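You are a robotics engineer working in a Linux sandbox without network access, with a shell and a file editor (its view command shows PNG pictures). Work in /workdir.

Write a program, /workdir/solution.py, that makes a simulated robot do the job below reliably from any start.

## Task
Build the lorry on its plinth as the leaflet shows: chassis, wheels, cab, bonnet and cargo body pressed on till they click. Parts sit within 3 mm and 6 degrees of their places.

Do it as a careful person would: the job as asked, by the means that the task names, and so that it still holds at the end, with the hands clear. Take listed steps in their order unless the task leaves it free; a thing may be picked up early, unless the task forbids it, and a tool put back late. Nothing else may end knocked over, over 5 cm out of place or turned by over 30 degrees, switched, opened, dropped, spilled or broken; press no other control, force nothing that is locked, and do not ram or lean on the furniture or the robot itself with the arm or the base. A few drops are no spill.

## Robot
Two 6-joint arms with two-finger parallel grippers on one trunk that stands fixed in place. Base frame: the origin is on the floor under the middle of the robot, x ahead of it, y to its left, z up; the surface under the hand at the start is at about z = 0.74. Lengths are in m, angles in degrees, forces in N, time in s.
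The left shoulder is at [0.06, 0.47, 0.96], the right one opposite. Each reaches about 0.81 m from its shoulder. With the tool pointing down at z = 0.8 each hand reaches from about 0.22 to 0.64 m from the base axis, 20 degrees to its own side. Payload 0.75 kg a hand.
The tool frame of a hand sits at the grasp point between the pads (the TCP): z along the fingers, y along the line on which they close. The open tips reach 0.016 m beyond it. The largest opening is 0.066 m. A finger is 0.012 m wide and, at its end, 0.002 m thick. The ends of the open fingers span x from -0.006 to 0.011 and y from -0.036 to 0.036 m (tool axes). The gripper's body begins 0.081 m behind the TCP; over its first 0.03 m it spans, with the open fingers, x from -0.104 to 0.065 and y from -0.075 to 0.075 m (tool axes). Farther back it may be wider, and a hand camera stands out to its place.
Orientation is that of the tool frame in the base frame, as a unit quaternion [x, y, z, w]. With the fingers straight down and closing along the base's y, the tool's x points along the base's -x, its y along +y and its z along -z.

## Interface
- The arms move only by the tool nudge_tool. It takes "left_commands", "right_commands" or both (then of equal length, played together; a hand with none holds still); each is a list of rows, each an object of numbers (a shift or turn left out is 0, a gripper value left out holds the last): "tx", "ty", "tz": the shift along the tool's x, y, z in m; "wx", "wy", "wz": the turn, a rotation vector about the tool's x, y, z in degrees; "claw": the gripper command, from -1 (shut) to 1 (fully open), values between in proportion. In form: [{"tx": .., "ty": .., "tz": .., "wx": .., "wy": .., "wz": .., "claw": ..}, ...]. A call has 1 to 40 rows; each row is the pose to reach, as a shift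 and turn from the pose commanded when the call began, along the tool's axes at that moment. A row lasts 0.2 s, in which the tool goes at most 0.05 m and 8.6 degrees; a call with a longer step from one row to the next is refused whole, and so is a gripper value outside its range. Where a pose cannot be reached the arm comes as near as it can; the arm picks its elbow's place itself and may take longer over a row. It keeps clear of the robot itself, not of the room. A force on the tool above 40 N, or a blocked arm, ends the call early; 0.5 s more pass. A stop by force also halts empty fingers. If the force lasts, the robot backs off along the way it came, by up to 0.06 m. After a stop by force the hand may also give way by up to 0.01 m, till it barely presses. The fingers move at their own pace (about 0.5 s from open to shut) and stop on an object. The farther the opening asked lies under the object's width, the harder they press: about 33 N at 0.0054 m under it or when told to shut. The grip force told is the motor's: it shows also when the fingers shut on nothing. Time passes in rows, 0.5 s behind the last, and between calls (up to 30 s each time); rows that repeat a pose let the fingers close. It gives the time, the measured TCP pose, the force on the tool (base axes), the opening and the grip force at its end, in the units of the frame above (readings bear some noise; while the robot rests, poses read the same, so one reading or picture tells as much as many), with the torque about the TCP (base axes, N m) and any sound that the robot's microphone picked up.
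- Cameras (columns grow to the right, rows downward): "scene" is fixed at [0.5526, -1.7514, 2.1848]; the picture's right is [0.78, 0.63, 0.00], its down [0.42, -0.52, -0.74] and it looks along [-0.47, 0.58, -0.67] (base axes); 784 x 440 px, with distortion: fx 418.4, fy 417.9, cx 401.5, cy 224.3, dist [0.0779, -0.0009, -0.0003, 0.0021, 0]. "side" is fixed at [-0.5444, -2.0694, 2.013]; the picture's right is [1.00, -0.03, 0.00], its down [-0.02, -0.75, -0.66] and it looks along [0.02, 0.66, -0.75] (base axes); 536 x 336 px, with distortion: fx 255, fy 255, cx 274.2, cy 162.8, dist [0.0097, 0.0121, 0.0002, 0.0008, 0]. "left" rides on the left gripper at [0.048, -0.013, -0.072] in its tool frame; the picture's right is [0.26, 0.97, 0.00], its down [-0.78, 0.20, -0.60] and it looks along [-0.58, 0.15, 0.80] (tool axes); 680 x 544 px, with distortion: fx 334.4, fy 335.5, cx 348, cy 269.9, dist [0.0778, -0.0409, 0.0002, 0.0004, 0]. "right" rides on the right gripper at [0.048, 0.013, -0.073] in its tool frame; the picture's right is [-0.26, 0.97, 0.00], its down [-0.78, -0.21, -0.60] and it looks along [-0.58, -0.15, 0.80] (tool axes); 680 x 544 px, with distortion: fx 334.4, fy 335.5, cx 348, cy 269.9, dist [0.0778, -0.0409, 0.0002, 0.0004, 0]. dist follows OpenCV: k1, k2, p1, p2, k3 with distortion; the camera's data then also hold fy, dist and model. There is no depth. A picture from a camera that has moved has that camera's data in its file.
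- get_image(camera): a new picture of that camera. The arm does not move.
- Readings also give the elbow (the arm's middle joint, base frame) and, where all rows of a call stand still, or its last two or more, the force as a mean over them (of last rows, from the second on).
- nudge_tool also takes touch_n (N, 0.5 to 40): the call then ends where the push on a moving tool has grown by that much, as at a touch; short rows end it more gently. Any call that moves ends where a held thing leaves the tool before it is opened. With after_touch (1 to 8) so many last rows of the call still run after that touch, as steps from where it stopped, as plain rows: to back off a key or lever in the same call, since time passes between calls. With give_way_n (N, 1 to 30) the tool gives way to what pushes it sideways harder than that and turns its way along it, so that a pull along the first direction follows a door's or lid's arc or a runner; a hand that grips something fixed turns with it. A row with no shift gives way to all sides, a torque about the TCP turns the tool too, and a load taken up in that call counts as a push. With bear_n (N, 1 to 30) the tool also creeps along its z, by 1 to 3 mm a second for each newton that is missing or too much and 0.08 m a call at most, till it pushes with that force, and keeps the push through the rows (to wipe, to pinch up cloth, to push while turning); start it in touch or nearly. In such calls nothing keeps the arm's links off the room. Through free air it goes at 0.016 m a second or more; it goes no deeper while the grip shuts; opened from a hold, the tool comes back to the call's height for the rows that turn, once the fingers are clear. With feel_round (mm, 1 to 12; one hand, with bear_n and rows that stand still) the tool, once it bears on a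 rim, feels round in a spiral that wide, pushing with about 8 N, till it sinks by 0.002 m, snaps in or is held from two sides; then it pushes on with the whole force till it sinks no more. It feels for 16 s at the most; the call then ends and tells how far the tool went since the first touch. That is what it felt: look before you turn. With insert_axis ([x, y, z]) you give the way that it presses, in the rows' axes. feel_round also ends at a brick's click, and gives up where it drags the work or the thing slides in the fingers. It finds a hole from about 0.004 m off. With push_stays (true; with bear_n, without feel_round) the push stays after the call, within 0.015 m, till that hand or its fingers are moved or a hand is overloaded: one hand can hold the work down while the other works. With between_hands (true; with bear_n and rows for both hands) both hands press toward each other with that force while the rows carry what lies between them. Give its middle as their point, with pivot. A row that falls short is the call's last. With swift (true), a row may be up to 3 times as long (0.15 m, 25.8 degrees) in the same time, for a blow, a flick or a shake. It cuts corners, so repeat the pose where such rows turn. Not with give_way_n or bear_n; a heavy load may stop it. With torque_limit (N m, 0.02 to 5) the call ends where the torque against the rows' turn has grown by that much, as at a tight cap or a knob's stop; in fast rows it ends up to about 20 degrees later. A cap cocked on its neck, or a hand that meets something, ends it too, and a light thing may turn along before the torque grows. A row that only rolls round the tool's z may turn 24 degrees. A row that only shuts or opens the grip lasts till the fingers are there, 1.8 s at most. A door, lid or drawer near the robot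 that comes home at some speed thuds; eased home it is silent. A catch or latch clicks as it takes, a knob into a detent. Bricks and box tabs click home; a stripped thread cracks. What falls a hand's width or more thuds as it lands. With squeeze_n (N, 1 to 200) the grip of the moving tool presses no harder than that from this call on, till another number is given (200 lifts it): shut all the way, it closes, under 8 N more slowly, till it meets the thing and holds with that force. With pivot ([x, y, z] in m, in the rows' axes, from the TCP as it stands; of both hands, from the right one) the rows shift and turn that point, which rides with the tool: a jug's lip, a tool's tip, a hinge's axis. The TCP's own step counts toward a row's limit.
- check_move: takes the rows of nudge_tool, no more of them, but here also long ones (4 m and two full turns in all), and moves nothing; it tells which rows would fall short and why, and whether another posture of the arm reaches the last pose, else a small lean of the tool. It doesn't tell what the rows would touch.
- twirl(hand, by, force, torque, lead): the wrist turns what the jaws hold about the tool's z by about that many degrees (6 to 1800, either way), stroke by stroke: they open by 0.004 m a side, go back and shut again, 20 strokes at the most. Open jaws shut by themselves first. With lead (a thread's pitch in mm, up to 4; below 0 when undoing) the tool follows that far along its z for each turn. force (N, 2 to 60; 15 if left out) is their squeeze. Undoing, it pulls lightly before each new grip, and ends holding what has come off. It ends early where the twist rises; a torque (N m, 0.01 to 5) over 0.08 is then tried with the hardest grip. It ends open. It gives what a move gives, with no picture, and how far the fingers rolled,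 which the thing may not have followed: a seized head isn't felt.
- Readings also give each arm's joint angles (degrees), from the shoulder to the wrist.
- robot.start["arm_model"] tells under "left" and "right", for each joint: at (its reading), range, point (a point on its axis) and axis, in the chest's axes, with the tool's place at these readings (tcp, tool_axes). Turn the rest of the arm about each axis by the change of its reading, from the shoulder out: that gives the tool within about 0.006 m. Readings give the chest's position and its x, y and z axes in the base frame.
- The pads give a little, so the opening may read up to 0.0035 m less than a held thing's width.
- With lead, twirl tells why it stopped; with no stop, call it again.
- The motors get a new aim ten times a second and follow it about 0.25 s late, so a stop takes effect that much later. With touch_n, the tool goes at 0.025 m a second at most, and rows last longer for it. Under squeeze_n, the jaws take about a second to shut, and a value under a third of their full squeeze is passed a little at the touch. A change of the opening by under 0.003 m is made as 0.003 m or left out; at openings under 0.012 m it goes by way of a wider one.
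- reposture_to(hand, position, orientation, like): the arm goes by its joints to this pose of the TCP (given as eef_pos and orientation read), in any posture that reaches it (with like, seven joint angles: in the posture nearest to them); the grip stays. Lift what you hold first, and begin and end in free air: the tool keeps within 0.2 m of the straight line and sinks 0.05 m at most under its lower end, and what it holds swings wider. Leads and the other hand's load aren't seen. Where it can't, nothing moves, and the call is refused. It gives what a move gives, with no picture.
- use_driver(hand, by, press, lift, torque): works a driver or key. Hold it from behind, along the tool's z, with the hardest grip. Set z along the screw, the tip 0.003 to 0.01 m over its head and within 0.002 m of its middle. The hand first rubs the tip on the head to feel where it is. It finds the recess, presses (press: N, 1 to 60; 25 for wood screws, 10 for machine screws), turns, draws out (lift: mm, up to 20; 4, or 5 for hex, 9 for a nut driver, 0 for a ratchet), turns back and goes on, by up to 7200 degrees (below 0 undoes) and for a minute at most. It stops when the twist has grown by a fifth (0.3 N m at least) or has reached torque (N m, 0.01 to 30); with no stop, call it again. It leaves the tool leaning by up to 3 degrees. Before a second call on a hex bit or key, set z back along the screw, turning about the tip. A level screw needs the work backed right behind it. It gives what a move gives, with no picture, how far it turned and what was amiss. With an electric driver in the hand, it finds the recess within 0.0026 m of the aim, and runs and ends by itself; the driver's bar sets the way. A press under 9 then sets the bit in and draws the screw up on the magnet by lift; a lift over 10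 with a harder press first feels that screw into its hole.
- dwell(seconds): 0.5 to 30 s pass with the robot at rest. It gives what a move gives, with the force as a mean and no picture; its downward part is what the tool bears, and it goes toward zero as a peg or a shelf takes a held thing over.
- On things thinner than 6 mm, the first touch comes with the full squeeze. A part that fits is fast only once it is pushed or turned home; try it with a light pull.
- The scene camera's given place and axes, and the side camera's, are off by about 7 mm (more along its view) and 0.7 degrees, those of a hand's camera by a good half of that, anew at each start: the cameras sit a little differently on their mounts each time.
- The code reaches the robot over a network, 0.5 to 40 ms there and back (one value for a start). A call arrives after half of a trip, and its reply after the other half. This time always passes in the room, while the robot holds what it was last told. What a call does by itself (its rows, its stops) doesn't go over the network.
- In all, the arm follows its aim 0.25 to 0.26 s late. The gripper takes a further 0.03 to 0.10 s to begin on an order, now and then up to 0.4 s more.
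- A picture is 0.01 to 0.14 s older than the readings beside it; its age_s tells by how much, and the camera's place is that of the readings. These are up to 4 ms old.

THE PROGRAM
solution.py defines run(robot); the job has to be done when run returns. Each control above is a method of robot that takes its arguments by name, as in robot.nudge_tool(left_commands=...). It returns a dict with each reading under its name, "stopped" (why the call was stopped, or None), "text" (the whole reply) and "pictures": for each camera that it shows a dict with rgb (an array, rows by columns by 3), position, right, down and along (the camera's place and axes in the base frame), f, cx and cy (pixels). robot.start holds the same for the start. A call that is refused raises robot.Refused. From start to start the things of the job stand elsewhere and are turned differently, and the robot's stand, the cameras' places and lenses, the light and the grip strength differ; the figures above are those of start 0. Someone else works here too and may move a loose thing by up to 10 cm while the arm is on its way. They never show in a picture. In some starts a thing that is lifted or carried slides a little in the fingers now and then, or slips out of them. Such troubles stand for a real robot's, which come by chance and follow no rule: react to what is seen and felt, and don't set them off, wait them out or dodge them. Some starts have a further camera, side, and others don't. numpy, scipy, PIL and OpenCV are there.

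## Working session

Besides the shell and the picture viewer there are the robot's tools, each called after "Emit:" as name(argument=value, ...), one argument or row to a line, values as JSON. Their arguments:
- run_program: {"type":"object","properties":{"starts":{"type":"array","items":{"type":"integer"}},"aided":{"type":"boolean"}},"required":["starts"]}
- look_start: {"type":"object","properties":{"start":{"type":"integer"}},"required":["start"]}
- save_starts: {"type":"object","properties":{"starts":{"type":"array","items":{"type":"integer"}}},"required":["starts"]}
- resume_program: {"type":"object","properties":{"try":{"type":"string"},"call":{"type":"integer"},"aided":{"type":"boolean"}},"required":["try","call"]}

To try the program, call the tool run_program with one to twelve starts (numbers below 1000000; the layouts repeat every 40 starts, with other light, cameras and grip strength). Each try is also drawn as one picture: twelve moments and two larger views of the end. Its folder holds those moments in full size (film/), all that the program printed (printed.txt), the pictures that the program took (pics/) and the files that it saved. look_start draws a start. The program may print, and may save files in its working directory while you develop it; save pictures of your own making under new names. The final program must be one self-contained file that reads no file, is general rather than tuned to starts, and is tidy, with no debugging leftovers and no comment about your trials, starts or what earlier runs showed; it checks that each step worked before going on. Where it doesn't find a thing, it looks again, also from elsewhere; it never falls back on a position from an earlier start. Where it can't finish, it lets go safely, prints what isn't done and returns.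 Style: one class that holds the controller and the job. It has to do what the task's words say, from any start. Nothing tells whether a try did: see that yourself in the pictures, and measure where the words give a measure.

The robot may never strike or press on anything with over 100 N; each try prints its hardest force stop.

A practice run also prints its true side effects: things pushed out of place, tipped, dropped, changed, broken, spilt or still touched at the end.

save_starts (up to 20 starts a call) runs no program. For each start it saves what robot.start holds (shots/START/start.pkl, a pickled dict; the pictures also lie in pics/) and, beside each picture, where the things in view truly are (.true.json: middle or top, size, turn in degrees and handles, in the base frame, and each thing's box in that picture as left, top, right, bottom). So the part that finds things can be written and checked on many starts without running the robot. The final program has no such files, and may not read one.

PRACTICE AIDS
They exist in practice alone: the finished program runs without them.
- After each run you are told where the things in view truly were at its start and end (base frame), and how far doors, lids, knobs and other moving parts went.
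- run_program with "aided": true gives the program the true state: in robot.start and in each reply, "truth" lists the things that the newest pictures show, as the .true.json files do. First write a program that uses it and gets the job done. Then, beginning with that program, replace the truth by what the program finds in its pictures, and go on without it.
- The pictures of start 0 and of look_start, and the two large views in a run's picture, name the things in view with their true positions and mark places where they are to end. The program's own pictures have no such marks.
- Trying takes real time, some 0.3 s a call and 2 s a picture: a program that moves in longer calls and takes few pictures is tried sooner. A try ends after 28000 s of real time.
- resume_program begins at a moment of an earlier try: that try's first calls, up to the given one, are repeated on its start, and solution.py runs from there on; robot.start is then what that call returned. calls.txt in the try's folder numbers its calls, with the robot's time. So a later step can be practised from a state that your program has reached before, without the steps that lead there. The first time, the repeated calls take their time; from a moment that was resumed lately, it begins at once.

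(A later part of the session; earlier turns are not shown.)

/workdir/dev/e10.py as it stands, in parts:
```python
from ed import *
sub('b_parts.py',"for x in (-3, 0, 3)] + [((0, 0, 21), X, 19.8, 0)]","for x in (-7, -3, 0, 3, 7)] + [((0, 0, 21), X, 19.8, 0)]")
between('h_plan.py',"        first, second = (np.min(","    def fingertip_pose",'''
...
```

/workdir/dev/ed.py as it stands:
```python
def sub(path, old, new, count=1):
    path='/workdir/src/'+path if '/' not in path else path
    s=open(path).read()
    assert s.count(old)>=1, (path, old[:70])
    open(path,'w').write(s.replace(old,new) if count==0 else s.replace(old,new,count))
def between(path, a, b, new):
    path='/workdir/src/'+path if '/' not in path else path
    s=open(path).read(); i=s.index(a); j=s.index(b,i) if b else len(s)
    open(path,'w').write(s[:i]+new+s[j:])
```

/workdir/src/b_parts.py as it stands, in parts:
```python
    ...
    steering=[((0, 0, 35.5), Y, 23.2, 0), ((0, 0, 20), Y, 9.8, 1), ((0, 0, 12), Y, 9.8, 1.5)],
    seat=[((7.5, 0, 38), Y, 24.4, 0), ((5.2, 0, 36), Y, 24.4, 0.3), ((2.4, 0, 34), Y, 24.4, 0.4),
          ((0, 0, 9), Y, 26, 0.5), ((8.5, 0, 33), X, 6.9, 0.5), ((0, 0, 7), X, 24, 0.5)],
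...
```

```bash
cd /workdir; cat src/c_see.py src/d_arm.py
```

```text
# ---------------------------------------------------------------- pictures

def tones(rgb):
    """Log brightness and two log colour ratios."""
    return np.log(np.asarray(rgb, np.float32) + 8) @ np.float32([[1 / 3, 1, -0.5], [1 / 3, -1, -0.5], [1 / 3, 0, 1]])


def develop(picture):
    """A picture freed of lens distortion, with its gradients and tones."""
    K = np.array([[picture['f'], 0, picture['cx']], [0, picture['fy'], picture['cy']], [0, 0, 1.0]])
    size = picture['rgb'].shape[1::-1]
    maps = cv2.initUndistortRectifyMap(K, np.array(picture['dist'], float), None, K, size, cv2.CV_32FC1)
    rgb = cv2.remap(picture['rgb'].astype(np.float32), *maps, cv2.INTER_CUBIC, borderMode=cv2.BORDER_REPLICATE)
    rgb = cv2.GaussianBlur(np.maximum(rgb, 0), (0, 0), 0.6)
    opponent = rgb @ np.float32([[1 / 3, 1.2, -0.5], [1 / 3, -1.2, -0.5], [1 / 3, 0, 1]])
    inside = (maps[0] > 3) & (maps[0] < size[0] - 4) & (maps[1] > 3) & (maps[1] < size[1] - 4)
    return Record(rgb=rgb, tones=tones(rgb), focal=K.diagonal()[:2], centre=K[:2, 2], size=size, usable=inside,
                  dx=cv2.Sobel(opponent, -1, 1, 0, scale=1 / 8), dy=cv2.Sobel(opponent, -1, 0, 1, scale=1 / 8),
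                  cast=np.zeros(3, np.float32))


def pixels(view, points):
    """Where points given in the camera's axes show."""
    return points[..., :2] / np.maximum(points[..., 2:], 1e-4) * view.focal + view.centre


def sight(view, uv):
    return unit(np.concatenate([(uv - view.centre) / view.focal, np.ones(uv.shape[:-1] + (1,))], -1))


def pixel_grid(low, high, pitch):
    return np.stack(np.meshgrid(*[np.arange(a, b, pitch, float) for a, b in zip(low, high)]), -1).reshape(-1, 2)


def usable(view, uv):
    u, v = np.clip(np.rint(uv[..., 0]), 0, view.size[0] - 1), np.clip(np.rint(uv[..., 1]), 0, view.size[1] - 1)
    return view.usable[v.astype(int), u.astype(int)]


def sample(image, uv):
    grid = uv.reshape(len(uv), -1, 2).astype(np.float32)
    values = cv2.remap(image, grid, None, cv2.INTER_LINEAR, borderMode=cv2.BORDER_REPLICATE)
    return values.reshape(uv.shape[:-1] + (-1,))


def outline(view, items, chosen, pitch=4.0):
    """Points on the visible edges of the chosen items, all posed in the camera's axes, and the paints beside them."""
    found = []
    for index in chosen:
        form, T = items[index]
        eye = form.points + T[:3, 3] @ T[:3, :3]
        facing = (form.faces @ eye[..., None])[..., 0] < 0
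        sharp = (form.faces[:, 0] * form.faces[:, 1]).sum(1) < 0.88
        k = np.flatnonzero((facing[:, 0] != facing[:, 1]) | facing[:, 0] & sharp)
        points = apply(T, form.points[k])
        uv = pixels(view, points)
        along = pixels(view, points + form.tangents[k] @ T[:3, :3].T * form.lengths[k, None]) - uv
        keep = (points[:, 2] > 0.02) & usable(view, uv) & (form.lottery[k] * pitch < np.linalg.norm(along, axis=1))
        found.append((np.full(keep.sum(), index), k[keep], points[keep], uv[keep], unit(along[keep, ::-1] * [1, -1])))
    item, k, points, uv, normal = map(np.concatenate, zip(*found))
    hit = cast(items, np.zeros(3), sight(view, np.concatenate([uv, uv - 1.4 * normal, uv + 1.4 * normal])))
    t, paint, facet = hit.t.reshape(3, -1), hit.paint.reshape(3, -1)[1:], hit.normal.reshape(3, -1, 3)[1:]
    distance = np.linalg.norm(points, axis=1)
    differs = (paint[0] != paint[1]) | ((facet[0] * facet[1]).sum(1) < 0.85) | (np.abs(t[1] - t[2]) > 0.008)
    own = hit.item.reshape(3, -1)[1:] == item
    covered = (t[1:] < distance - 0.004) & (~own | (t[1:] < distance - 0.03))
    keep = (t[0] > distance - 0.0004) & differs & own.any(0) & ~covered.any(0)
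    return Record(item=item[keep], index=k[keep], points=points[keep], uv=uv[keep], normal=normal[keep],
                  paint=paint.T[keep], own=own.T[keep])


def likeness(view, seen, paint, beside):
    """How well tones at an edge fit a paint, from 0 to 1, for all shade and blur; paint -1 stands for anything."""
    bleed = (TONES[beside] - TONES[paint]) * (beside >= 0)[..., None]
    error = (seen - view.cast - TONES[paint] - 0.2 * bleed) / np.hypot(SPREADS[paint], 0.25 * bleed)
    error[..., 0] = np.maximum(error[..., 0], 0.65 * error[..., 0])
    return np.where(paint < 0, 0.5, (1 + (error * error).sum(-1) / 6) ** -3)


def edge_candidates(view, edges, reach):
    """For each edge point the best few picture edges along its normal: their offsets and merits."""
    offsets = np.arange(-reach - 1, reach + 1.1)
    normal, tangent = edges.normal[:, None], edges.normal[:, None, ::-1] * [1, -1]
    line = edges.uv[:, None] + offsets[:, None] * normal
    dx, dy = (sum(sample(g, line + s * tangent) for s in (-1.3, 0, 1.3)) / 3 for g in (view.dx, view.dy))
    across = np.linalg.norm(dx * normal[..., :1] + dy * normal[..., 1:], axis=2)
    along = np.linalg.norm(dx * tangent[..., :1] + dy * tangent[..., 1:], axis=2)
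    before, here, after = across[:, :-2], across[:, 1:-1], across[:, 2:]
    where = offsets[1:-1] + 0.5 * (before - after) / np.minimum(before - 2 * here + after, -1e-6)
    line = line[:, 1:-1]
    peaks = (here > before) & (here >= after) & usable(view, line)
    merit = peaks * here ** 2 / (here ** 2 + 5 + 12 * along[:, 1:-1] ** 2)
    for side in (0, 1):
        seen = sample(view.tones, line + (4 * side - 2) * normal)
        merit = merit * (0.15 + 0.85 * likeness(view, seen, *edges.paint.T[[side, 1 - side], :, None]))
    best = np.argsort(-merit, axis=1)[:, :2 + reach // 4]
    return np.clip(np.take_along_axis(where, best, 1), -99, 99), np.take_along_axis(merit, best, 1)


def edge_rates(view, edges):
    """How far each edge point moves along its normal, in pixels, for a small motion in the camera's axes."""
    n, p = edges.normal * view.focal, edges.points
    pull = np.c_[n, -(n * p[:, :2]).sum(1) / p[:, 2]] / p[:, 2:]
    return np.c_[pull, np.cross(p, pull)]


def assign(offsets, merits, expected, blur):
    """Soft choice among the candidates: the offset to aim at and the trust in it."""
    weights = merits * np.exp(-0.5 * ((offsets - expected[:, None]) / np.reshape(blur, (-1, 1))) ** 2)
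    total = weights.sum(1)
    return (weights * offsets).sum(1) / (total + 1e-12), total / (total + 0.1)


def plausibility(view, paint, strictness=1.0):
    """The log likelihood of a paint at every other pixel."""
    error = (view.tones[::2, ::2].reshape(-1, 3) - view.cast - TONES[paint]) / SPREADS[paint]
    error *= np.float32([1, strictness, strictness])
    return -3 * np.log1p((error * error).sum(-1) / 6)


def evidence(view, form):
    """For a shape's paints, maps of how much better they explain the picture than the known backdrop does."""
    maps = np.zeros((len(PAINTS),) + view.usable[::2, ::2].shape, np.float32)
    for paint in set(form.paints):
        maps[paint] = (np.clip(plausibility(view, paint) - view.backdrop, -3, 2) * view.open).reshape(maps.shape[1:])
    return maps * view.usable[::2, ::2]


def support(view, maps, camera, form, middles, turns, count=None):
    """The evidence, in pixels, that a shape has its middle at each of many points with the given turns."""
    eyes = np.einsum('hi,hij->hj', camera[:3, 3] - middles, turns)
    aspect = (eyes @ DIRECTIONS.T).argmax(1)
    points = form.aspects.points[aspect, :count] @ np.float32(np.swapaxes(turns, 1, 2) @ camera[:3, :3])
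    points += np.float32(apply(inverse(camera), middles))[:, None]
    depth, (focal, middle) = np.maximum(points[..., 2], 0.01), np.float32([view.focal, view.centre + 1]) / 2
    u, v = (np.clip(points[..., k] / depth * focal[k] + middle[k], 0, maps.shape[2 - k] - 1).astype(int)
            for k in (0, 1))
    areas = form.aspects.areas[aspect] * view.focal.prod() / (eyes ** 2).sum(1)
    return maps[form.aspects.paints[aspect, :count], v, u].mean(1) * areas


def coverage(view, maps, form, T):
    """The evidence, in pixels, for a shape posed in the camera's axes."""
    uv = pixels(view, apply(T, np.vstack(form.corners))) / 2
    low, high = (np.clip(corner, 0, maps.shape[:0:-1]).astype(int) for corner in (uv.min(0), uv.max(0) + 1))
    pitch = 1 + int(max(high - low) / 100)
    grid = pixel_grid(low, high, pitch).astype(int)
    paint = cast([(form, T)], np.zeros(3), sight(view, 2 * grid)).paint
    return 4 * pitch ** 2 * maps[paint, grid[:, 1], grid[:, 0]][paint >= 0].sum()


def distinct(kind, size, middles, turns, count):
    """The indices of the first few poses that differ clearly from those before them."""
    axes = turns[:, :, 2] if kind in ROUND else turns.reshape(-1, 9) / np.sqrt(2)
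    kept, left = [], np.arange(len(middles))
    while len(left) and len(kept) < count:
        kept.append(left[0])
        apart = np.linalg.norm(axes[left] - axes[left[0]], axis=1)
        if kind in REVERSIBLE:
            apart = np.minimum(apart, np.linalg.norm(axes[left] - axes[left[0]] * np.tile([-1, -1, 1], 3), axis=1))
        left = left[(apart > 0.6) | (np.linalg.norm(middles[left] - middles[left[0]], axis=1) > 0.015 + 0.15 * size)]
    return kept


# ---------------------------------------------------------------- the arm (side 1 is the left one; degrees)

TABLE = 0.74
UPPER_ARM, FOREARM, HAND, CRANK = 0.30594, 0.3, 0.1997, 11.31
JOINT_LOW, JOINT_HIGH = np.array([-100, -95, 22, -140, 9, -170]), np.array([120, 68, 165, 140, 122, 170])
JOINT_ZERO = np.array([0, 0.09, -0.11, 0, 0.04, -0.06])
FULL_OPENING = 0.066
PINCH_POINT = np.array([0.0036, 0, 0.012])
# Points well within a finger's pad, of which one at least has to lie on what it pinches.
PAD = np.array([PINCH_POINT, (0.0006, 0, 0.0137), (0.0066, 0, 0.0137)])
TIP_CORNERS = np.array([[x, y, 0.0157] for x in (-0.0014, 0.0086) for y in (-0.002, 0.002)])
TIP = TIP_CORNERS.mean(0)
# How far each joint gives under load, in degrees per N m.
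COMPLIANCE = np.array([0.39, 0.145, 0.18, 0.8, 0.32, 4.5])
# The share of its aim's lead that a joint makes up in one call while it sticks.
CREEPING = np.array([0.045, 0.025, 0.08, 0.06, 0.06, 0.06])


def about(axis, degrees):
    """Turns about a unit axis by any array of angles."""
    K, angles = np.cross(np.eye(3), axis), np.radians(degrees)[..., None, None]
    return np.eye(3) + np.sin(angles) * K + (1 - np.cos(angles)) * (K @ K)


def forward(side, q):
    """The tool pose for one or many sets of joint angles, with each joint's axis and a point on it."""
    q = np.asarray(q, float)
    waist = about(Z, -side * q[..., 0])
    fore = waist @ about(Y, q[..., 1] + q[..., 2])
    rolled = fore @ about(Z, -side * q[..., 3])
    tool = np.tile(np.eye(4), q.shape[:-1] + (1, 1))
    tool[..., :3, :3] = rolled @ about(Y, q[..., 4]) @ about(Z, -side * q[..., 5])
    shoulder = np.zeros(q.shape[:-1] + (3,)) + [0.06, 0.47 * side, 0.96]
    elbow = shoulder + (waist @ about(Y, q[..., 1] + CRANK))[..., 2] * UPPER_ARM
    wrist = elbow + fore[..., 2] * FOREARM
    tool[..., :3, 3] = wrist + tool[..., :3, 2] * HAND
    axes = [-side * waist[..., 2], waist[..., 1], waist[..., 1],
            -side * fore[..., 2], rolled[..., 1], -side * tool[..., :3, 2]]
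    points = [shoulder, shoulder, elbow, wrist, wrist, wrist]
    return Record(tool=tool, axes=np.stack(axes, -2), points=np.stack(points, -2))


def joints_for(side, T):
    """Joint angles for one or many tool poses; out of reach, the elbow comes out straight."""
    wrist = T[..., :3, 3] - T[..., :3, 2] * HAND - [0.06, 0.47 * side, 0.96]
    cosine = ((wrist ** 2).sum(-1) - UPPER_ARM ** 2 - FOREARM ** 2) / (2 * UPPER_ARM * FOREARM)
    bend = np.arccos(np.clip(cosine, -1, 1))
    waist = np.degrees(np.arctan2(wrist[..., 1], wrist[..., 0]))
    lift = np.degrees(np.arctan2(np.hypot(wrist[..., 0], wrist[..., 1]), wrist[..., 2])
                      - np.arctan2(FOREARM * np.sin(bend), UPPER_ARM + FOREARM * np.cos(bend)))
    M = np.swapaxes(about(Z, waist) @ about(Y, lift + np.degrees(bend)), -1, -2) @ T[..., :3, :3]
    roll, pitch, spin = np.degrees([np.arctan2(M[..., 1, 2], M[..., 0, 2]), np.arccos(np.clip(M[..., 2, 2], -1, 1)),
                                    np.arctan2(M[..., 2, 1], -M[..., 2, 0])])
    return np.stack([-side * waist, lift - CRANK, np.degrees(bend) + CRANK, -side * roll, pitch, -side * spin], -1)


def point_rates(side, q, point):
    """How far a point in the tool's axes moves, and how far the tool turns, for a degree of each joint."""
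    chain = forward(side, q)
    return np.radians(np.c_[np.cross(chain.axes, apply(chain.tool, point) - chain.points), chain.axes].T)


def fused(side, T, angles):
    """The joint angles that best fit a rounded tool pose and rounded joint readings."""
    q = joints_for(side, T)
    rates = point_rates(side, q, np.zeros(3)) * np.repeat([1000, 50], 3)[:, None]
    return q + np.linalg.solve(rates.T @ rates + np.eye(6), np.clip(angles - q, -0.3, 0.3))


def joint_room(q):
    return np.minimum(q - JOINT_LOW, JOINT_HIGH - q).min(-1)


def gravity_load(side, q):
    """The weight of the arm as a torque on each joint, per unit of the tool's reach."""
    chain = forward(side, q)
    masses = np.stack([chain.points[..., 2, :], chain.points[..., 3, :], chain.tool[..., :3, 3]], -2)
    carried = np.array([[0, 0, 0], [1.5, 1.2, 0.6], [0, 1.2, 0.6], [0, 0, 3], [0, 0, 3], [0, 0, 0]])
    levers = carried @ masses - carried.sum(1)[:, None] * chain.points
    return (np.cross(levers, -Z) * chain.axes).sum(-1)


def give(side, q, force, point):
    """How far the joints give when a point in the tool's axes pushes with a force."""
    chain = forward(side, q)
    levers = (chain.tool @ np.r_[point, 1])[..., None, :3] - chain.points
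    return (np.cross(levers, force) * chain.axes).sum(-1) * COMPLIANCE


def downward_turns():
    """Tool orientations of all spins that lean by up to 50 degrees from straight down."""
    leans = [turn(Z, heading) @ turn(Y, 180 - lean)
             for lean in range(0, 51, 10) for heading in range(0, 360, 20 if lean else 360)]
    return (np.array(leans)[:, None] @ about(Z, np.arange(0, 360, 22.5))).reshape(-1, 3, 3)


def offering_poses():
    """Tool poses in the air between the arms, in which one hand may hold a part out to the other."""
    turns = [Rotation.align_vectors([way], [Z])[0].as_matrix() for way in DIRECTIONS[DIRECTIONS[:, 2] < 0.2]]
    turns = (np.array(turns)[:, None] @ about(Z, np.arange(0, 360, 22.5))).reshape(-1, 3, 3)
    places = [(x, y, z) for x in (0.3, 0.36, 0.42) for y in (-0.12, -0.06, 0, 0.08, 0.18) for z in (0.86, 0.92, 0.98)]
    return pose(np.array(places)[:, None], turns).reshape(-1, 4, 4)


def shortlist(tools, costs, count):
    """The indices of the cheapest few tool poses that differ clearly from each other."""
    kept, left = [], np.argsort(costs)[:np.isfinite(costs).sum()]
    while len(left) and len(kept) < count:
        kept.append(left[0])
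        left = left[np.linalg.norm((tools[left] - tools[left[0]]) * [1, 1, 1, 50], axis=(1, 2)) > 0.5]
    return np.array(kept, int)


def opening_for(width, play):
    return float(np.clip(width + 2 * play, 0.013, FULL_OPENING))


def camera_mount(side):
    """A hand camera's pose in its tool's axes."""
    axes = np.array([[0.257 * side, 0.9665, 0], [-0.775, 0.206 * side, -0.597], [-0.577, 0.153 * side, 0.802]])
    u, _, v = np.linalg.svd(axes.T)
    return pose((0.0477, -0.0125 * side, -0.0725), u @ v)


def finger_solids():
    """One finger, with y counted outward from its tip's inner face."""
    cuts = [((-1.4, 8.6), (-0.1, 1.9), 15.7), ((-19.1, 17.9), (5, 23.3), -32), ((-26, 24.5), (6.5, 26), -41),
            ((-27, 27.5), (7, 26.5), -48), ((-24, 23), (7.5, 26.5), -55), ((-24, 23), (7.5, 26.5), -78)]
    rings = [box(x, y, (z, z), 'finger')[0] for x, y, z in cuts]
    return [(a, b, 'finger') for a, b in zip(rings, rings[1:])]


def hand_solids():
    """Rail, motor, housing, camera and wrist."""
    return [box((-27, 25), span(78), (-101, -77), 'finger'), box((-40, 20), span(22), (-135, -101), 'finger'),
            box((-112, -40), span(23), (-138, -95), 'finger'), box((36, 68), span(26), (-93, -77), 'finger'),
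            box((50, 68), span(26), (-77, -62), 'finger'), box(span(38), span(38), (-215, -135), 'finger')]


def skin(solids, spacing):
    """Points all over the faces of four-sided solids, in metres."""
    points = []
    for a, b, _ in solids:
        sizes = [max(np.linalg.norm(r[j] - r[0]) for r in (a, b)) for j in (1, 3)] + [np.linalg.norm(b[0] - a[0])]
        grid = np.stack(np.meshgrid(*[np.linspace(0, 1, int(size / spacing) + 2) for size in sizes]), -1).reshape(-1, 3)
        u, v, w = grid[(grid % 1 == 0).any(1)].T[..., None]
        low, high = (r[0] + u * (r[1] - r[0]) + v * (r[3] - r[0]) for r in (a, b))
        points.append(low + w * (high - low))
    points = np.vstack(points) / 1000
    return points[cKDTree(points).indices]


def clearance(items, poses, points, radii, limit):
    """For balls that take each of many poses, the least gap to the (shape, pose) items, up to limit."""
    least, count = np.full(len(poses), limit), -(-len(points) // 40)
    picks = np.resize(np.arange(len(points)), (count, min(40, len(points))))
    points, radii = points[picks], np.broadcast_to(radii, len(points))[picks]
    middles = (points.min(1) + points.max(1)) / 2
    reaches = (np.linalg.norm(points - middles[:, None], axis=2) + radii).max(1)[:, None] + limit
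    for form, T in items:
        relative = inverse(T) @ poses
        local = middles @ np.swapaxes(relative[:, :3, :3], 1, 2) + relative[:, None, :3, 3]
        near = ((local + reaches > form.low) & (local - reaches < form.high)).all(2)
        k, group = np.nonzero(near & (least[:, None] > -0.01))
        if not len(k):
            continue
        local = (points[group] @ np.swapaxes(relative[k, :3, :3], 1, 2) + relative[k, None, :3, 3]).reshape(-1, 3)
        k, radius = np.repeat(k, picks.shape[1]), radii[group].ravel()
        near = ((local > form.low - limit - radii.max()) & (local < form.high + limit + radii.max())).all(1)
        k, radius, local = k[near], radius[near], local[near]
        for planes, low, high in zip(form.planes, form.lows, form.highs) if len(k) else ():
            near = ((local > low - limit - radius.max()) & (local < high + limit + radius.max())).all(1)
            np.minimum.at(least, k[near], (local[near] @ planes[:, :3].T - planes[:, 3]).max(1) - radius[near])
    return least


def sights_along(along, distance):
    """Ways to look at a point, each a direction, a distance and a cost, that come near the one that is wanted."""
    along = unit(along)
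    leaning = [turn(axis, lean) @ along for axis in (X, Y, X + Y, X - Y) for lean in (-30, -15, 15, 30)]
    return [(direction, distance * scale, (1 - direction @ along) * 2500 + abs(scale - 1) * 300)
            for direction in leaning + [along] for scale in (1, 0.8, 1.25, 1.6)]
```

```bash
cd /workdir; cat src/h_plan.py; cat dev/seatgap.py
```

```text
    # ------------------------------------------------------------ choosing grasps

    def grasps(self, kind):
        """All tool poses, in a part's axes, that pinch it and touch it nowhere else."""
        form, rows = self.forms[kind], []
        for point, axis, width, cost in PINCHES[kind]:
            along = X if axis is Z else -Z
            turns = about(axis, np.arange(0, 360, 7.5)) @ np.array([np.cross(axis, along), axis, along]).T
            turns = np.concatenate([turns, turns @ turn(Z, 180)])
            tools, width = pose(np.array(point) / 1000 - turns @ PINCH_POINT, turns), width / 1000
            tools = tools[clearance([(form, np.eye(4))], tools, PAD + Y * (width / 2 - 0.0005), 0.0, 0.002) < 0.0004]
            for play, back in ((0.002, 0), (0.009, 0), (0.009, 0.012), (0.009, 0.025)):
                points, radii = self.hand_balls(min(width + play, FULL_OPENING))
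                tools = tools[clearance([(form, np.eye(4))], tools, points - Z * back, radii / 2, 0.001) > 0]
            rows += [(T, width, cost) for T in tools]
        tools, widths, costs = map(np.array, zip(*rows))
        spins = np.arange(0, 360, 15 if kind in ROUND else 180 if kind in REVERSIBLE else 360)
        return Record(tools=tools, widths=widths, costs=costs, twins=pose(rotation=about(Z, spins)))

    def awkwardness(self, arm, tools, lift):
        """A cost for each of many grasping poses, from the joints' limits, the tool's slant and the table."""
        costs = np.full(tools.shape[:-2], np.inf)
        wrist = tools[..., :3, 3] - tools[..., :3, 2] * HAND - [0.06, 0.47 * arm.side, 0.96]
        above = (tools[..., 2, 2] < 0.2) & (np.linalg.norm(wrist, axis=-1) < UPPER_ARM + FOREARM)
        above[above] = tools[above][:, 2, 3] + (tools[above][:, 2, :3] @ self.hand_corners.T).min(-1) > TABLE
        tools = tools[above]
        way = np.stack([tools, pose(lift) @ tools, tools @ pose(-Z * HOVER)])
        q = joints_for(arm.side, way) - np.degrees(arm.calibration[:6])
        margins = np.minimum(q - JOINT_LOW, JOINT_HIGH - q).min(0)
        strain = (np.exp(-np.maximum(margins, 0) / [8, 8, 18, 15, 10, 10]) * [1, 1, 2, 1, 1.5, 1]).sum(-1)
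        costs[above] = np.where(margins.min(-1) > 0, strain + 2 * (1 + tools[:, 2, 2]), np.inf)
        return costs

    def ratings(self, arm, body, T, lift, play):
        """For each grasp of a part posed at T: its cost, and the like-looking turn of the part that it needs."""
        grasps, items = body.form.grasps, self.obstacles([body])
        tools = T @ grasps.twins @ grasps.tools[:, None]
        costs, checked = self.awkwardness(arm, tools, lift), np.zeros(tools.shape[:2], bool)
        rows = np.arange(len(costs))
        for _ in range(6):
            twin = costs.argmin(1)
            due = np.isfinite(costs[rows, twin]) & ~checked[rows, twin]
            for width in set(grasps.widths[due]):
                k = np.flatnonzero(due & (grasps.widths == width))
                at = tools[k, twin[k]]
                way = np.stack([at, pose(lift / 3) @ at] + [at @ pose(-Z * back) for back in (0.015, 0.03, HOVER)], 1)
                gaps = self.room(arm, self.joints(arm, way.reshape(-1, 4, 4)), opening_for(width, play), items, 0.006)
                gaps = gaps.reshape(len(k), -1).min(1)
                costs[k, twin[k]] += np.where(gaps > 0, 3 * (1 - gaps / 0.006) ** 2, np.inf)
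                checked[k, twin[k]] = True
        costs[~checked] = np.inf
        return Record(costs=costs.min(1), twins=grasps.twins[costs.argmin(1)])

    def grasp(self, body, arm, k, start, end, cost):
        """One of a part's grasps, with the like-looking turns in which the part is taken up and put down."""
        grasps = body.form.grasps
        return Record(arm=arm, tool=grasps.tools[k], width=grasps.widths[k], start=start, end=end, cost=cost,
                      stop=None, onward=None)

    def best_grasp(self, body, starts, ends):
        """The cheapest grasp of either arm, given both arms' ratings at the start and at the end."""
        totals = np.array([start.costs + end.costs for start, end in zip(starts, ends)])
        totals += body.form.grasps.costs + body.shunned
        a, k = np.unravel_index(totals.argmin(), totals.shape)
        return self.grasp(body, self.arms[a], k, starts[a].twins[k], ends[a].twins[k], totals[a, k])

    def both_ratings(self, body, T, lift, play):
        return [self.ratings(arm, body, T, lift, play) for arm in self.arms]

    def free_spots(self, body):
        """A few level places, well within an arm's reach and rather not in a slab's way, with room for a part."""
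        grid, radius = pixel_grid((0.28, -0.56), (0.6, 0.6), 0.02), body.form.size / 2
        levels = np.array([self.ground(grid + way * radius * 0.8) for way in unit(pixel_grid((-1, -1), (2, 2), 1))])
        points = np.c_[grid, levels[0] + 0.017]
        others = [(other.form, self.where(other)) for other in self.parts if other.found and other is not body]
        stands = [(self.forms[arm.name + ' stands'], mat.T) for arm, mat in zip(self.arms, self.mats)]
        gaps = clearance(others + stands, pose(points), np.zeros((1, 3)), radius, 0.05)
        inside = np.abs(grid[:, 0] - self.table[1][0, 3]) < 0.17 - radius
        good = (np.ptp(levels, axis=0) == 0) & (levels[0] < TABLE + 0.01) & (gaps > 0.004) & inside
        lanes = (levels[0] == TABLE) & (grid[:, 1] > self.mats[1].T[1, 3] - 0.18 - radius)
        spots, reaches = [], [np.linalg.norm(grid - [0.06, 0.47 * arm.side], axis=1) for arm in self.arms]
        for stretch in (np.maximum(*reaches) * 3, *np.abs(np.subtract(reaches, 0.4))):
            worth = np.where(good, gaps - 0.25 * stretch - 0.15 * lanes, -np.inf)
            for _ in range(3):
                if np.isfinite(worth.max()):
                    spots.append(points[worth.argmax()] - Z * 0.017)
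                    worth[np.linalg.norm(grid - spots[-1][:2], axis=1) < 0.06] = -np.inf
        return spots

    def stops(self, body):
        """Poses in which a part can be set down on the table."""
        form, spots, poses = body.form, self.free_spots(body), []
        for R, height in form.rests:
            turns = about(Z, np.arange(0, 360, 360 if body.kind in ROUND and abs(R[2, 2]) > 0.9 else 15)) @ R
            poses += [T for spot in spots for T in pose(spot + Z * height, turns) @ pose(-centre(form))]
        return np.array(poses)

    def crowding(self, first, width, seconds, widths):
        """A cost for each of many grasps of a second hand, from how near it comes to a first one on the same part."""
        items, gaps = self.fingers(first, width + 0.003) + [(self.forms['hand'], first)], np.zeros(len(seconds))
        for other in set(widths):
            k = np.flatnonzero((widths == other) & (seconds[:, :3, 2] @ first[:3, 2] < 0.4))
            gaps[k] = clearance(items, seconds[k], *self.hand_balls(other + 0.003), 0.008)
        return np.where(gaps > 0.002, 4 * (1 - gaps / 0.008) ** 2, np.inf)

    def meeting(self, body, giver, first, second):
        """The cost and the giver's pose of the best place in the air where a part passes from one grasp to another."""
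        taker, across, items = self.other(giver), inverse(first) @ second, self.obstacles([body])
        tools, costs = giver.offers
        costs = costs + self.awkwardness(taker, tools @ across, 0 * Z)
        costs += 1.5 * (np.abs(tools[:, 1, 3] - self.plinth.T[1, 3]) < 0.1)
        order = np.argsort(costs)[:min(np.isfinite(costs).sum(), 200)]
        if not len(order):
            return np.inf, None
        tools, load = tools[order], Record(T=inverse(first), form=body.form)
        gaps = [self.room(arm, self.joints(arm, T @ pose(-Z * back)), 0.04, items, 0.025, held)
                for arm, T, held in ((giver, tools, load), (taker, tools @ across, None)) for back in (0, HOVER)]
        costs = np.where(np.min(gaps, 0) > 0.02, costs[order], np.inf)
        return costs.min(), tools[costs.argmin()]

    def relay(self, body, starts, ends):
        """The cheapest way to a part's goal on which it passes from hand to hand, once or twice."""
        grasps = body.form.grasps
        own, twins = grasps.costs + body.shunned, grasps.twins[::1 + 2 * (body.kind in ROUND)]
        firsts, lasts = (np.array([rating.costs + own for rating in both]) for both in (starts, ends))
        ks = np.unique(np.concatenate([shortlist(grasps.tools, costs, 22) for costs in [*firsts, *lasts]]
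                                      + [shortlist(grasps.tools, own + 3 * self.random.random(len(own)), 30)]))
        seconds, widths = (twins @ grasps.tools[ks, None]).reshape(-1, 4, 4), np.repeat(grasps.widths[ks], len(twins))
        links = np.array([self.crowding(grasps.tools[k], grasps.widths[k], seconds, widths) for k in ks])
        links = np.array([links.reshape(len(ks), len(ks), -1) + HANDOVER_COST] * 2)
        firsts, lasts, checked, best = firsts[:, ks], lasts[:, ks], set(), Record(cost=np.inf)
        for _ in range(24):
            passes, chains = links.min(3), []
            for a in (0, 1):
                once = firsts[a, :, None] + passes[a]
                for totals in (once + lasts[1 - a], (once + own[ks])[..., None] + passes[1 - a] + lasts[a]):
                    chains.append((totals.min(), a, np.unravel_index(totals.argmin(), totals.shape)))
            cost, a, chain = min(chains)
            if cost >= best.cost:
                break
            hops = [((a + n) % 2, i, j, links[(a + n) % 2, i, j].argmin())
                    for n, (i, j) in enumerate(zip(chain, chain[1:]))]
            for b, i, j, t in set(hops) - checked:
                extra = self.meeting(body, self.arms[b], grasps.tools[ks[i]], twins[t] @ grasps.tools[ks[j]])[0]
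                extra = max(extra - EASY_MEETING, 0)
                links[b, i, j, t] += extra
                cost += extra
                checked.add((b, i, j, t))
            if cost < best.cost:
                best = last = self.grasp(body, self.arms[a], ks[chain[0]], starts[a].twins[ks[chain[0]]], None, cost)
                for b, _, j, t in hops:
                    last.onward = self.grasp(body, self.arms[1 - b], ks[j], twins[t], ends[1 - b].twins[ks[j]], 0)
                    last = last.onward
        return best

    def plan(self, body, starts, ends):
        """The grasp that takes a part to its goal: directly, by way of the other hand, or by way of the table."""
        grasps, best = body.form.grasps, self.best_grasp(body, starts, ends)
        if best.cost > REGRASP_COST:
            best = min(best, self.relay(body, starts, ends), key=lambda grasp: grasp.cost)
        if best.cost < REGRASP_COST or not self.free_spots(body):
            return best
        stops, tools = self.stops(body), grasps.twins[::1 + 2 * (body.kind in ROUND)] @ grasps.tools[:, None]
        at = [np.array([self.awkwardness(arm, stop @ tools, Z * LIFT).min(1) for stop in stops]) + grasps.costs
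              for arm in self.arms]

        def onward(picks, up):
            """The cost from a stop to the goal; one more stop is dear, less so upright and for an arm in reach."""
            return np.min([(costs + np.minimum(end.costs, 40 - 10 * up + 5 * np.isinf(end.costs).all())).min(-1)
                           for costs, end in zip(picks, ends)], 0)

        totals = np.min([(costs + start.costs).min(1) for costs, start in zip(at, starts)], 0)
        totals += onward(at, stops[:, 2, 2:3])
        for k in np.argsort(totals)[:10]:
            if totals[k] + REGRASP_COST / 2 >= best.cost:
                break
            drops, picks = (self.both_ratings(body, stops[k], Z * LIFT, play) for play in (DROP_PLAY, PICK_PLAY))
            option = self.best_grasp(body, starts, drops)
            option.cost += onward([pick.costs + grasps.costs for pick in picks], stops[k, 2, 2]) + REGRASP_COST / 2
            if option.cost < best.cost:
                best, best.stop = option, stops[k]
        return best

    def fingertip_pose(self, arm, point, normal, carried=(), shift=np.eye(4)):
        """The cost and the pose of the best way to put the shut fingertips to a surface that then moves by a shift."""
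        corners = TIP_CORNERS @ np.swapaxes(self.pokes, 1, 2)
        weights = np.exp(((corners @ normal).min(1, keepdims=True) - corners @ normal) / 0.0005)
        tools = pose(point - np.einsum('nk,nki->ni', weights, corners) / weights.sum(1)[:, None], self.pokes)
        costs = np.maximum(*[self.awkwardness(arm, T @ tools, Z * LIFT) for T in (np.eye(4), shift)])
        costs += 1.5 * (1 + tools[:, :3, 2] @ normal)
        order = np.argsort(costs)[:min(np.isfinite(costs).sum(), 300)]
        if not len(order):
            return np.inf, None
        tools, costs = tools[order], costs[order]
        checks = [(pose(normal * 0.004), self.obstacles(), 0.004)]
        checks += [(pose(normal * 0.006 + Z * level), self.obstacles(), 0.006) for level in (LIFT / 2, LIFT)]
        checks += [(pose(Z * level), self.limbs(self.other(arm)), 0.035) for level in (0, LIFT + 0.006)]
        if carried:
            checks += [(step(gap(np.eye(4), shift) * share), self.obstacles(carried), 0.003) for share in (0.3, 0.6, 1)]
        for T, items, limit in checks:
            gaps = self.room(arm, self.joints(arm, T @ tools), 0.0, items, limit)
            costs += np.where(gaps > 0.3 * limit, 3 * (1 - gaps / limit) ** 2, np.inf)
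        return costs.min(), tools[costs.argmin()]
exec(open('/workdir/dev/replay.py').read())
b=state(11); b.plinth.T=pose((0.42,0.07,TABLE))
for index in (10,11):
    for i,p in enumerate(b.parts[:index]):
        T=b.place(i); p.parent=b.carrier(i); p.T=inverse(b.where(p.parent))@T
    body=b.parts[index]; g=body.form.grasps; goal=b.place(index); out=goal[:3,2]*0.078
    ends=b.both_ratings(body,goal,out,DROP_PLAY); items=b.obstacles([body]); levels=np.arange(0,0.05,0.003)
    for arm,e in zip(b.arms,ends):
        for k in np.flatnonzero(np.isfinite(e.costs)):
            rear=PASSAGES[index][2]/1000*(levels>0.012)
            T=goal@pose(np.outer(levels,Z)+np.outer(rear,X))@g.tools[k]
            gaps=b.room(arm,b.joints(arm,T),g.widths[k],items,0.006)
            print(index,arm.name,k,'pinch',apply(g.tools[k],PINCH_POINT)*1e3,'z',np.round(g.tools[k][:3,2],2),'x',np.round(g.tools[k][2,0],1),'cost %.1f+%.1f'%(e.costs[k],g.costs[k]),'min %.1f at %d, end %.1f'%(gaps.min()*1e3,levels[gaps.argmin()]*1e3,gaps[0]*1e3))
```

```bash
cd /workdir; cat > /tmp/e5.py <<'EOF'
from ed import *
sub('b_parts.py',"((5.2, 0, 36), Y, 24.4, 0.3)","((5.2, 0, 36), Y, 24.4, 0.6)")
EOF
dev/py /tmp/e5.py; cp -r src dev/bak/src_036; cat src/e_state.py
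```

```text
# ---------------------------------------------------------------- the controller and the job

# How far an arm may be off: its joints' zeros, their sag, its camera's seat, and its joints in the present posture.
CALIBRATION = np.radians([1.5, 1, 1, 2.5, 2, 2.5] + [0.01, 0.5, 0.5, 0.3, 0.3, 0.01]
                         + [0.17] * 3 + [0.4] * 3 + [0.12] * 6)
VIEW_NOISE = np.array([0.0003] * 3 + [0.001] * 3)
# How a part slips in the fingers, a slab slides and a part tumbles: millimetres and degrees.
SLIP, SLIDE, TUMBLE = np.array([[[4, 0.4, 4], [2, 16, 2]], [[10, 10, 0.1], [0.02, 0.02, 3]], [[3, 3, 3], [8, 8, 8]]])
GOOD_FIT = 0.45
WIDE_FIT = ((20, (10, 6, 4)), (9, (3, 2)), (4, (1.4, 1)))
WIDEST_FIT = ((32, (18, 12, 8)),) + WIDE_FIT
FINE_FIT = ((10, (5, 3, 2)), (4, (1.4, 1)))
# Views of the left mat, mirrored for the right one: offset, direction, distance and the wrist's spin.
MAT_VIEWS = [((0, 0, 0), (0.4, 0, -1), 0.44, 0), ((0, 0, 0), (0.3, -0.4, -1), 0.38, 100),
             ((0, 0.02, 0), (0.35, 0.2, -1), 0.38, -100), ((0.07, 0.05, 0), (0.35, 0, -1), 0.29, 0),
             ((-0.07, 0.04, 0), (-0.1, 0, -1), 0.29, 0), ((0, -0.23, 0), (0.35, -0.55, -1), 0.38, 40)]
LARGE = 0.09
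# Rounds of a search by colours: how many points of a part count, how many poses are kept and how far they are varied.
SIFTINGS = [(30, 120, 0.12), (60, 60, 0.06), (60, 30, 0.03), (150, 16, 0.015), (150, 12, 0.008)]
HOVER, LIFT, PICK_PLAY, DROP_PLAY, BLOCKED = 0.045, 0.03, 0.005, 0.0, 0.0035
REGRASP_COST, HANDOVER_COST, EASY_MEETING, AWKWARD = 7, 3, 4, 5
# The plinth is towed before the cab covers the chassis, and no nearer than the seats allow. Before these steps:
# how far the left arm may have to stretch to the rear axle, and how far the plinth may come forward of the mats.
TOWS, NEAREST_STATION = {1: (0.675, 0.08), 4: (0.578, 0.11), 7: (0.578, 0.133)}, 0.38
# Pushing it back: the bumper's edge, the fingers' edge and opening, and how far it can go sideways for each metre.
BUMPER, FINGER_EDGE, PUSHING_WIDTH, SIDEWAYS = (-0.144, 0, 0.0228), np.array([0.0105, 0, 0.0057]), 0.06, 0.13
# Views of one spot: direction, mirrored for the right arm, and the wrist's spin.
SPOT_VIEWS = [((0.35, 0, -1), 0), ((0.2, -0.6, -1), 100), ((-0.1, 0.45, -1), -100)]
# The rising forces of a press and of the hand that braces against it, and the newtons that meet a metre of slip.
CLICK_FORCES, BRACE_FORCES, SLIP_STIFFNESS = (8, 14, 19, 24, 28, 32, 32), (8, 16, 22, 27), 700
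# In newtons: the squeeze on a mat's edges, the drag of a mat and of the plinth, and the downward push in towing.
SQUEEZE, DRAGS, BEARING = 17, (7.5, 14), 8
# How far the command may run ahead of a creeping hand: along its way, at the mouth of a hole, and sideways.
LEADS = 0.007, 0.003, 0.007
PARK = np.array([0, -22, 118, 0, 80, 0.0])


class LorryBuilder:
    """Finds the parts with the hand cameras, and fits them one by one in the leaflet's order."""

    def __init__(self, robot):
        self.robot = robot
        self.forms = {kind: shape(solids) for kind, solids in kit_solids().items()}
        self.forms.update(blade=shape(finger_solids()[:1]), knuckle=shape(finger_solids()[1:], 0.1),
                          hand=shape(hand_solids(), 9),
                          forearm=shape([box(span(45), span(45), (0, 300), 'finger')], 9))
        for name, side in (('left', 1), ('right', -1)):
            self.forms[name + ' mat'] = shape(mat_solids(side))
            self.forms[name + ' stands'] = shape(mat_solids(side)[1:], 9)
        self.platform = shape([box((-400, 180), span(600), (600, 840), 'finger')], 9), np.eye(4)
        self.furniture = [(shape(solids, 9), pose((0.34, 0.32, TABLE))) for solids in furniture_solids()]
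        self.table = self.furniture[0]
        self.finger_skin = np.vstack([skin(finger_solids()[:1], 3.5), skin(finger_solids()[1:], 10)])
        self.hand_skin = skin(hand_solids(), 14)
        self.hand_corners = (points := self.hand_balls(0.01)[0])[ConvexHull(points).vertices]
        for kind in PINCHES:
            form = self.forms[kind]
            form.aspects, form.rests, form.grasps = aspects(form), rests(form, kind in ROUND), self.grasps(kind)
        self.covariance = np.diag(np.tile(CALIBRATION, 2) ** 2)
        self.pokes = downward_turns()
        self.bodies, self.mats, self.parts, self.plinth = [], [], [], None
        self.snaps, self.pops, self.sprung, self.undone = 0, 0, np.zeros((2, 3)), []
        self.random = np.random.default_rng(0)
        self.scatter = np.vstack([np.zeros(3), self.random.normal(size=(400, 3))])
        self.arms = self.left, self.right = [
            Record(name=name, side=side, slot=slot, calibration=np.zeros(24), mount=camera_mount(side), command=None,
                   lag=np.array([[-0.15, -1.5, -0.45, -0.1, -0.3, -0.2], [0.15, -0.05, 0.4, 0.1, 0.2, 0.2]]),
                   q=PARK, parent=None, claw=1.0, held=None, grip=0.0, adrift=True)
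            for name, side, slot in (('left', 1, 0), ('right', -1, 24))]
        for arm in self.arms:
            tools = offering_poses()
            costs = self.awkwardness(arm, tools, 0 * Z) + 8 * (tools[:, 2, 3] - tools[0, 2, 3])
            arm.offers = tools[costs < 6], costs[costs < 6]
        self.read(robot.start)

    # ------------------------------------------------------------ what is known: arms, cameras and bodies

    def read(self, reply):
        self.reply = reply
        for arm in self.arms:
            turned = Rotation.from_quat(reply[arm.name + '_orientation']).as_matrix()
            arm.reading = pose(reply[arm.name + '_eef_pos'], turned)
            q = fused(arm.side, arm.reading, np.delete(reply[arm.name + '_joint angles'], 2) - JOINT_ZERO)
            self.fade(arm, np.linalg.norm(q - arm.q))
            arm.q, arm.width, arm.force = q, reply[arm.name + '_gripper_width'], np.array(reply[arm.name + '_force'])
        for sound in re.findall(r'heard:.*', reply['text']):
            self.snaps += sound.count('snap') + sound.count('click')
            self.pops += sound.count('pop')
            for body in [part for part in self.parts if part.clicked and 'pop' in sound]:
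                self.sprung = [apply(inverse(self.plinth.T) @ self.tool(arm), PINCH_POINT) for arm in self.arms]
                self.shake(body, 0.8, 1)

    def fade(self, arm, degrees):
        """Forgets an arm's error in its last posture as it moves away from that."""
        k, kept = arm.slot + np.arange(18, 24), np.exp(-degrees / 60)
        arm.calibration[18:] *= kept
        self.covariance[k] *= kept
        self.covariance[:, k] *= kept
        self.covariance[k, k] += (1 - kept ** 2) * CALIBRATION[18:] ** 2

    @staticmethod
    def fail(reason):
        raise RuntimeError(reason)

    def other(self, arm):
        return self.right if arm is self.left else self.left

    def misreading(self, arm, q):
        zero, sag, _, present = np.degrees(arm.calibration).reshape(4, 6)
        return zero + sag * gravity_load(arm.side, q) + present

    def tool(self, arm, q=None):
        """Where the tool truly is at a reading."""
        q = arm.q if q is None else q
        return forward(arm.side, q + self.misreading(arm, q)).tool

    def joints(self, arm, T):
        """The reading at which the tool truly is at T."""
        q = joints_for(arm.side, T)
        return q - self.misreading(arm, q)

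    def add_body(self, kind):
        body = Record(kind=kind, form=self.forms[kind], slot=len(self.covariance), parent=None, T=np.eye(4),
                      found=False, hidden=False, sure=False, fitted=False, clicked=False, refused=False,
                      slid=False, score=0.0, seen=0, presses=0, shunned=0.0, home=None)
        self.covariance = block_diag(self.covariance, np.eye(6))
        self.bodies.append(body)
        return body

    def doubt(self, body, millimetres, degrees):
        """Restarts a body's uncertainty, in its parent's axes."""
        k = slice(body.slot, body.slot + 6)
        self.covariance[k], self.covariance[:, k] = 0, 0
        self.covariance[k, k] = np.diag(np.r_[np.ones(3) * millimetres / 1000, np.radians(np.ones(3) * degrees)] ** 2)

    def shake(self, body, millimetres, degrees):
        """Adds to a body's uncertainty."""
        k = np.arange(6) + body.slot
        self.covariance[k, k] += np.r_[np.ones(3) * millimetres / 1000, np.radians(np.ones(3) * degrees)] ** 2

    def where(self, thing):
        """The pose of a body, or of an arm's tool."""
        if not hasattr(thing, 'form'):
            return self.tool(thing)
        return thing.T if thing.parent is None else self.where(thing.parent) @ thing.T

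    def rides(self, thing, carrier):
        return thing is not None and (thing is carrier or self.rides(thing.parent, carrier))

    def middle(self, body):
        return apply(self.where(body), centre(body.form))

    def attach(self, body, parent):
        """Lets a body ride on an arm, on another body or on nothing from now on."""
        T = self.where(body)
        body.parent, body.T = parent, np.eye(4)
        body.T = inverse(self.where(body)) @ T
        for arm in self.arms:
            arm.held = body if arm is parent else None if arm.held is body else arm.held

    def items(self, but=()):
        return [(b.form, self.where(b)) for b in self.bodies if b.found and not any(b is other for other in but)]

    def correct(self, change):
        for arm in self.arms:
            arm.calibration += change[arm.slot:arm.slot + 24]
        for body in self.bodies:
            pivot = pose(apply(body.T, centre(body.form)))
            body.T = pivot @ step(change[body.slot:body.slot + 6]) @ inverse(pivot) @ body.T

    # ------------------------------------------------------------ looking

    def look(self, arms):
        """A view from each of the arms, once they are at rest."""
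        self.read(self.robot.dwell(seconds=0.5))
        views = list(map(develop, [self.robot.get_image(camera=arm.name)['pictures'][arm.name] for arm in arms]))
        for arm, view in zip(arms, views):
            view.arm, view.q, view.opening, view.other = arm, arm.q, arm.width, self.limbs(self.other(arm))
            view.error, view.noise, view.camera = np.zeros(6), VIEW_NOISE, None
            fingers = np.median(view.tones[-100:-40, np.r_[10:60, -60:-10]], (0, 1))
            view.cast[1:] = (fingers - TONES[PAINTS.index('finger')])[1:]
        return views

    def camera(self, view):
        if view.camera is not None:
            return view.camera
        return self.tool(view.arm, view.q) @ step(view.error) @ view.arm.mount @ step(view.arm.calibration[12:18])

    def fingers(self, T, opening):
        return [(self.forms[name], T @ pose(Y * flip * opening / 2, np.diag([1, flip, 1])))
                for flip in (1, -1) for name in ('blade', 'knuckle')]

    def scene(self, view, column=0, size=0):
        """All that a view shows, in the camera's axes, and (with size) how it moves there as the state changes."""
        arm, to_camera = view.arm, inverse(self.camera(view))
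        tool = inverse(arm.mount @ step(arm.calibration[12:18]))
        items = self.fingers(tool, view.opening)
        items += [(form, to_camera @ T) for form, T in view.other + [self.table, self.platform]]
        owners = [arm, None, arm] + [None] * (len(items) - 3)
        for body in self.bodies:
            if body.found and not body.hidden:
                items.append((body.form, tool @ body.T if body.parent is arm else to_camera @ self.where(body)))
                owners.append(body)
        if not size:
            return items, owners
        on_hand = np.zeros((6, size))
        on_hand[:, arm.slot + 12:arm.slot + 18] = -np.eye(6)
        in_room = on_hand - adjoint(to_camera) @ self.arm_rates(arm, view.q, size)
        in_room[:, column:column + 6] = -adjoint(tool)
        rates = []
        for owner, (_, T) in zip(owners, items):
            rates.append(on_hand if self.rides(owner, arm) else in_room)
            while owner is not None and owner is not arm:
                own = np.zeros((6, size))
                if hasattr(owner, 'form'):
                    T = T @ inverse(owner.T)
                    own[:, owner.slot:owner.slot + 6] = adjoint(T @ pose(apply(owner.T, centre(owner.form))))
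                else:
                    own = adjoint(to_camera) @ self.arm_rates(owner, owner.q, size)
                rates[-1], owner = rates[-1] + own, owner.parent
        return items, owners, rates

    def arm_rates(self, arm, q, size):
        chain, rates = forward(arm.side, q + self.misreading(arm, q)), np.zeros((6, size))
        twists = np.c_[np.cross(chain.points, chain.axes), chain.axes].T
        rates[:, arm.slot:arm.slot + 24] = np.c_[twists, twists * gravity_load(arm.side, q), np.zeros((6, 6)), twists]
        return rates

    def balance(self, view):
        """Takes the picture's exposure and colour cast from the surfaces that should show in it."""
        uv = pixel_grid((0, 0), view.size, 16)
        paint = cast(self.scene(view)[0], np.zeros(3), sight(view, uv)).paint
        known = np.isin(paint, [PAINTS.index(name) for name in ('mat', 'slate', 'olive', 'tan')]) & usable(view, uv)
        if known.sum() > 30:
            view.cast = np.median(sample(view.tones, uv[known]) - TONES[paint[known]], 0)

    def edge_terms(self, views, reach, only):
        """For each view and thing in it: its edge points' candidates, and how they move with the state."""
        terms, first = [], len(self.covariance)
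        for k, view in enumerate(views):
            items, owners, rates = self.scene(view, first + 6 * k, first + 6 * len(views))
            chosen = [i for i, owner in enumerate(owners)
                      if owner is not None and (only is None or self.rides(owner, only))]
            edges = outline(view, items, chosen, 3.0)
            if len(edges.uv):
                offsets, merits = edge_candidates(view, edges, reach)
                motion = edge_rates(view, edges)
                terms += [
                    Record(owner=owners[i], offsets=offsets[m], merits=merits[m], motion=motion[m], rates=rates[i])
                    for i in chosen if (m := edges.item == i).any()]
        return terms

    def adjust(self, views, schedule=FINE_FIT, only=None):
        """Fits the arms' calibration and all poses, or only one body's pose, to the edges in the views."""
        first = len(self.covariance)
        prior = block_diag(self.covariance, *[np.diag(view.noise ** 2) for view in views])
        moved = np.concatenate([np.zeros(first)] + [view.error for view in views])
        free = np.arange(len(prior)) if only is None else only.slot + np.arange(6)
        information = np.linalg.inv(prior[np.ix_(free, free)])
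        for reach, blurs in schedule:
            for view in views if only is None else ():
                self.balance(view)
            terms, change = self.edge_terms(views, reach, only), np.zeros(len(prior))
            for blur in np.repeat(blurs, 3):
                matrix, pull = information.copy(), -information @ moved[free]
                for term in terms:
                    aim, term.trust = assign(term.offsets, term.merits, term.motion @ (term.rates @ change), blur)
                    faith = np.clip(term.trust.mean() * 6 - 1.2, 0.02, 1)
                    weights = term.trust * faith / blur ** 2 / (1 + len(aim) / 80)
                    rates, weighted = term.rates[:, free], term.motion.T * weights
                    matrix += rates.T @ (weighted @ term.motion @ rates)
                    pull += rates.T @ (weighted @ aim)
                change[free] = np.linalg.solve(matrix, pull)
            self.correct(change)
            moved += change
            for view, error in zip(views, moved[first:].reshape(-1, 6)):
                view.error = error.copy()
        if only is None:
            self.covariance = np.linalg.inv(matrix)[:first, :first]
        for body in self.bodies if only is None else [only]:
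            body.seen, score = self.agreement(body, [term for term in terms if self.rides(term.owner, body)])
            kept = 0 if only else max(1 - body.seen / 100, 0)
            body.score = kept * body.score + (1 - kept) * score

    @staticmethod
    def agreement(body, terms):
        """The number of a body's edge points and their mean trust; a long body has to agree both along and across."""
        trust = np.concatenate([np.zeros(0)] + [term.trust for term in terms])
        score = trust.sum() / (len(trust) + 1)
        if terms and body.form.size > 0.15:
            pulls = np.vstack([term.motion @ term.rates[:, body.slot:body.slot + 3] for term in terms])
            pulls = (pulls @ body.T[:3, :2]) ** 2
            pulls /= pulls.sum(1, keepdims=True) + 1e-9
            score = min(score, *(trust @ pulls + 20 * score) / (pulls.sum(0) + 20) + 0.06)
        return len(trust), score

    def search(self, body, views):
        """Fits a body from other poses near its own, and keeps one that is the more clearly better the farther off."""
        held = any(body is arm.held for arm in self.arms)
        spread = SLIP if held else TUMBLE if body.kind in PINCHES else SLIDE
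        pivot, start, seen = pose(PINCH_POINT if held else apply(body.T, centre(body.form))), body.T, body.seen
        best = max(body.score, 0.38 * (spread is SLIDE)) ** 2 * seen, start
        self.doubt(body, *spread)
        for shift, angles in self.random.normal(size=(10, 2, 3)) * spread:
            body.T = pivot @ step(np.r_[shift / 1000, np.radians(angles)]) @ inverse(pivot) @ start
            self.adjust(views, WIDE_FIT, only=body)
            merit = body.score ** 2 * min(body.seen, seen) / (1.12 + 1.4 * np.linalg.norm(gap(start, body.T)[3:]))
            best = max(best, (merit, body.T), key=lambda fit: fit[0])
            if body.score > GOOD_FIT + 0.05 and best[1] is body.T:
                break
        body.T = best[1]
        self.doubt(body, *spread / 3)

    def observe(self, arms, schedule=FINE_FIT, suspects=()):
        """Fits all to a view from each of the arms; suspects that fit badly are tried in other poses."""
        views = self.look(arms)
        for view in views:
            view.noise = VIEW_NOISE / 5
            self.fade(view.arm, 1)
        self.adjust(views, schedule)
        for body in suspects:
            if body.score < GOOD_FIT and body.seen > 40:
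                self.search(body, views)
                self.adjust(views)
        for view in views:
            view.camera = self.camera(view)
        return views
```

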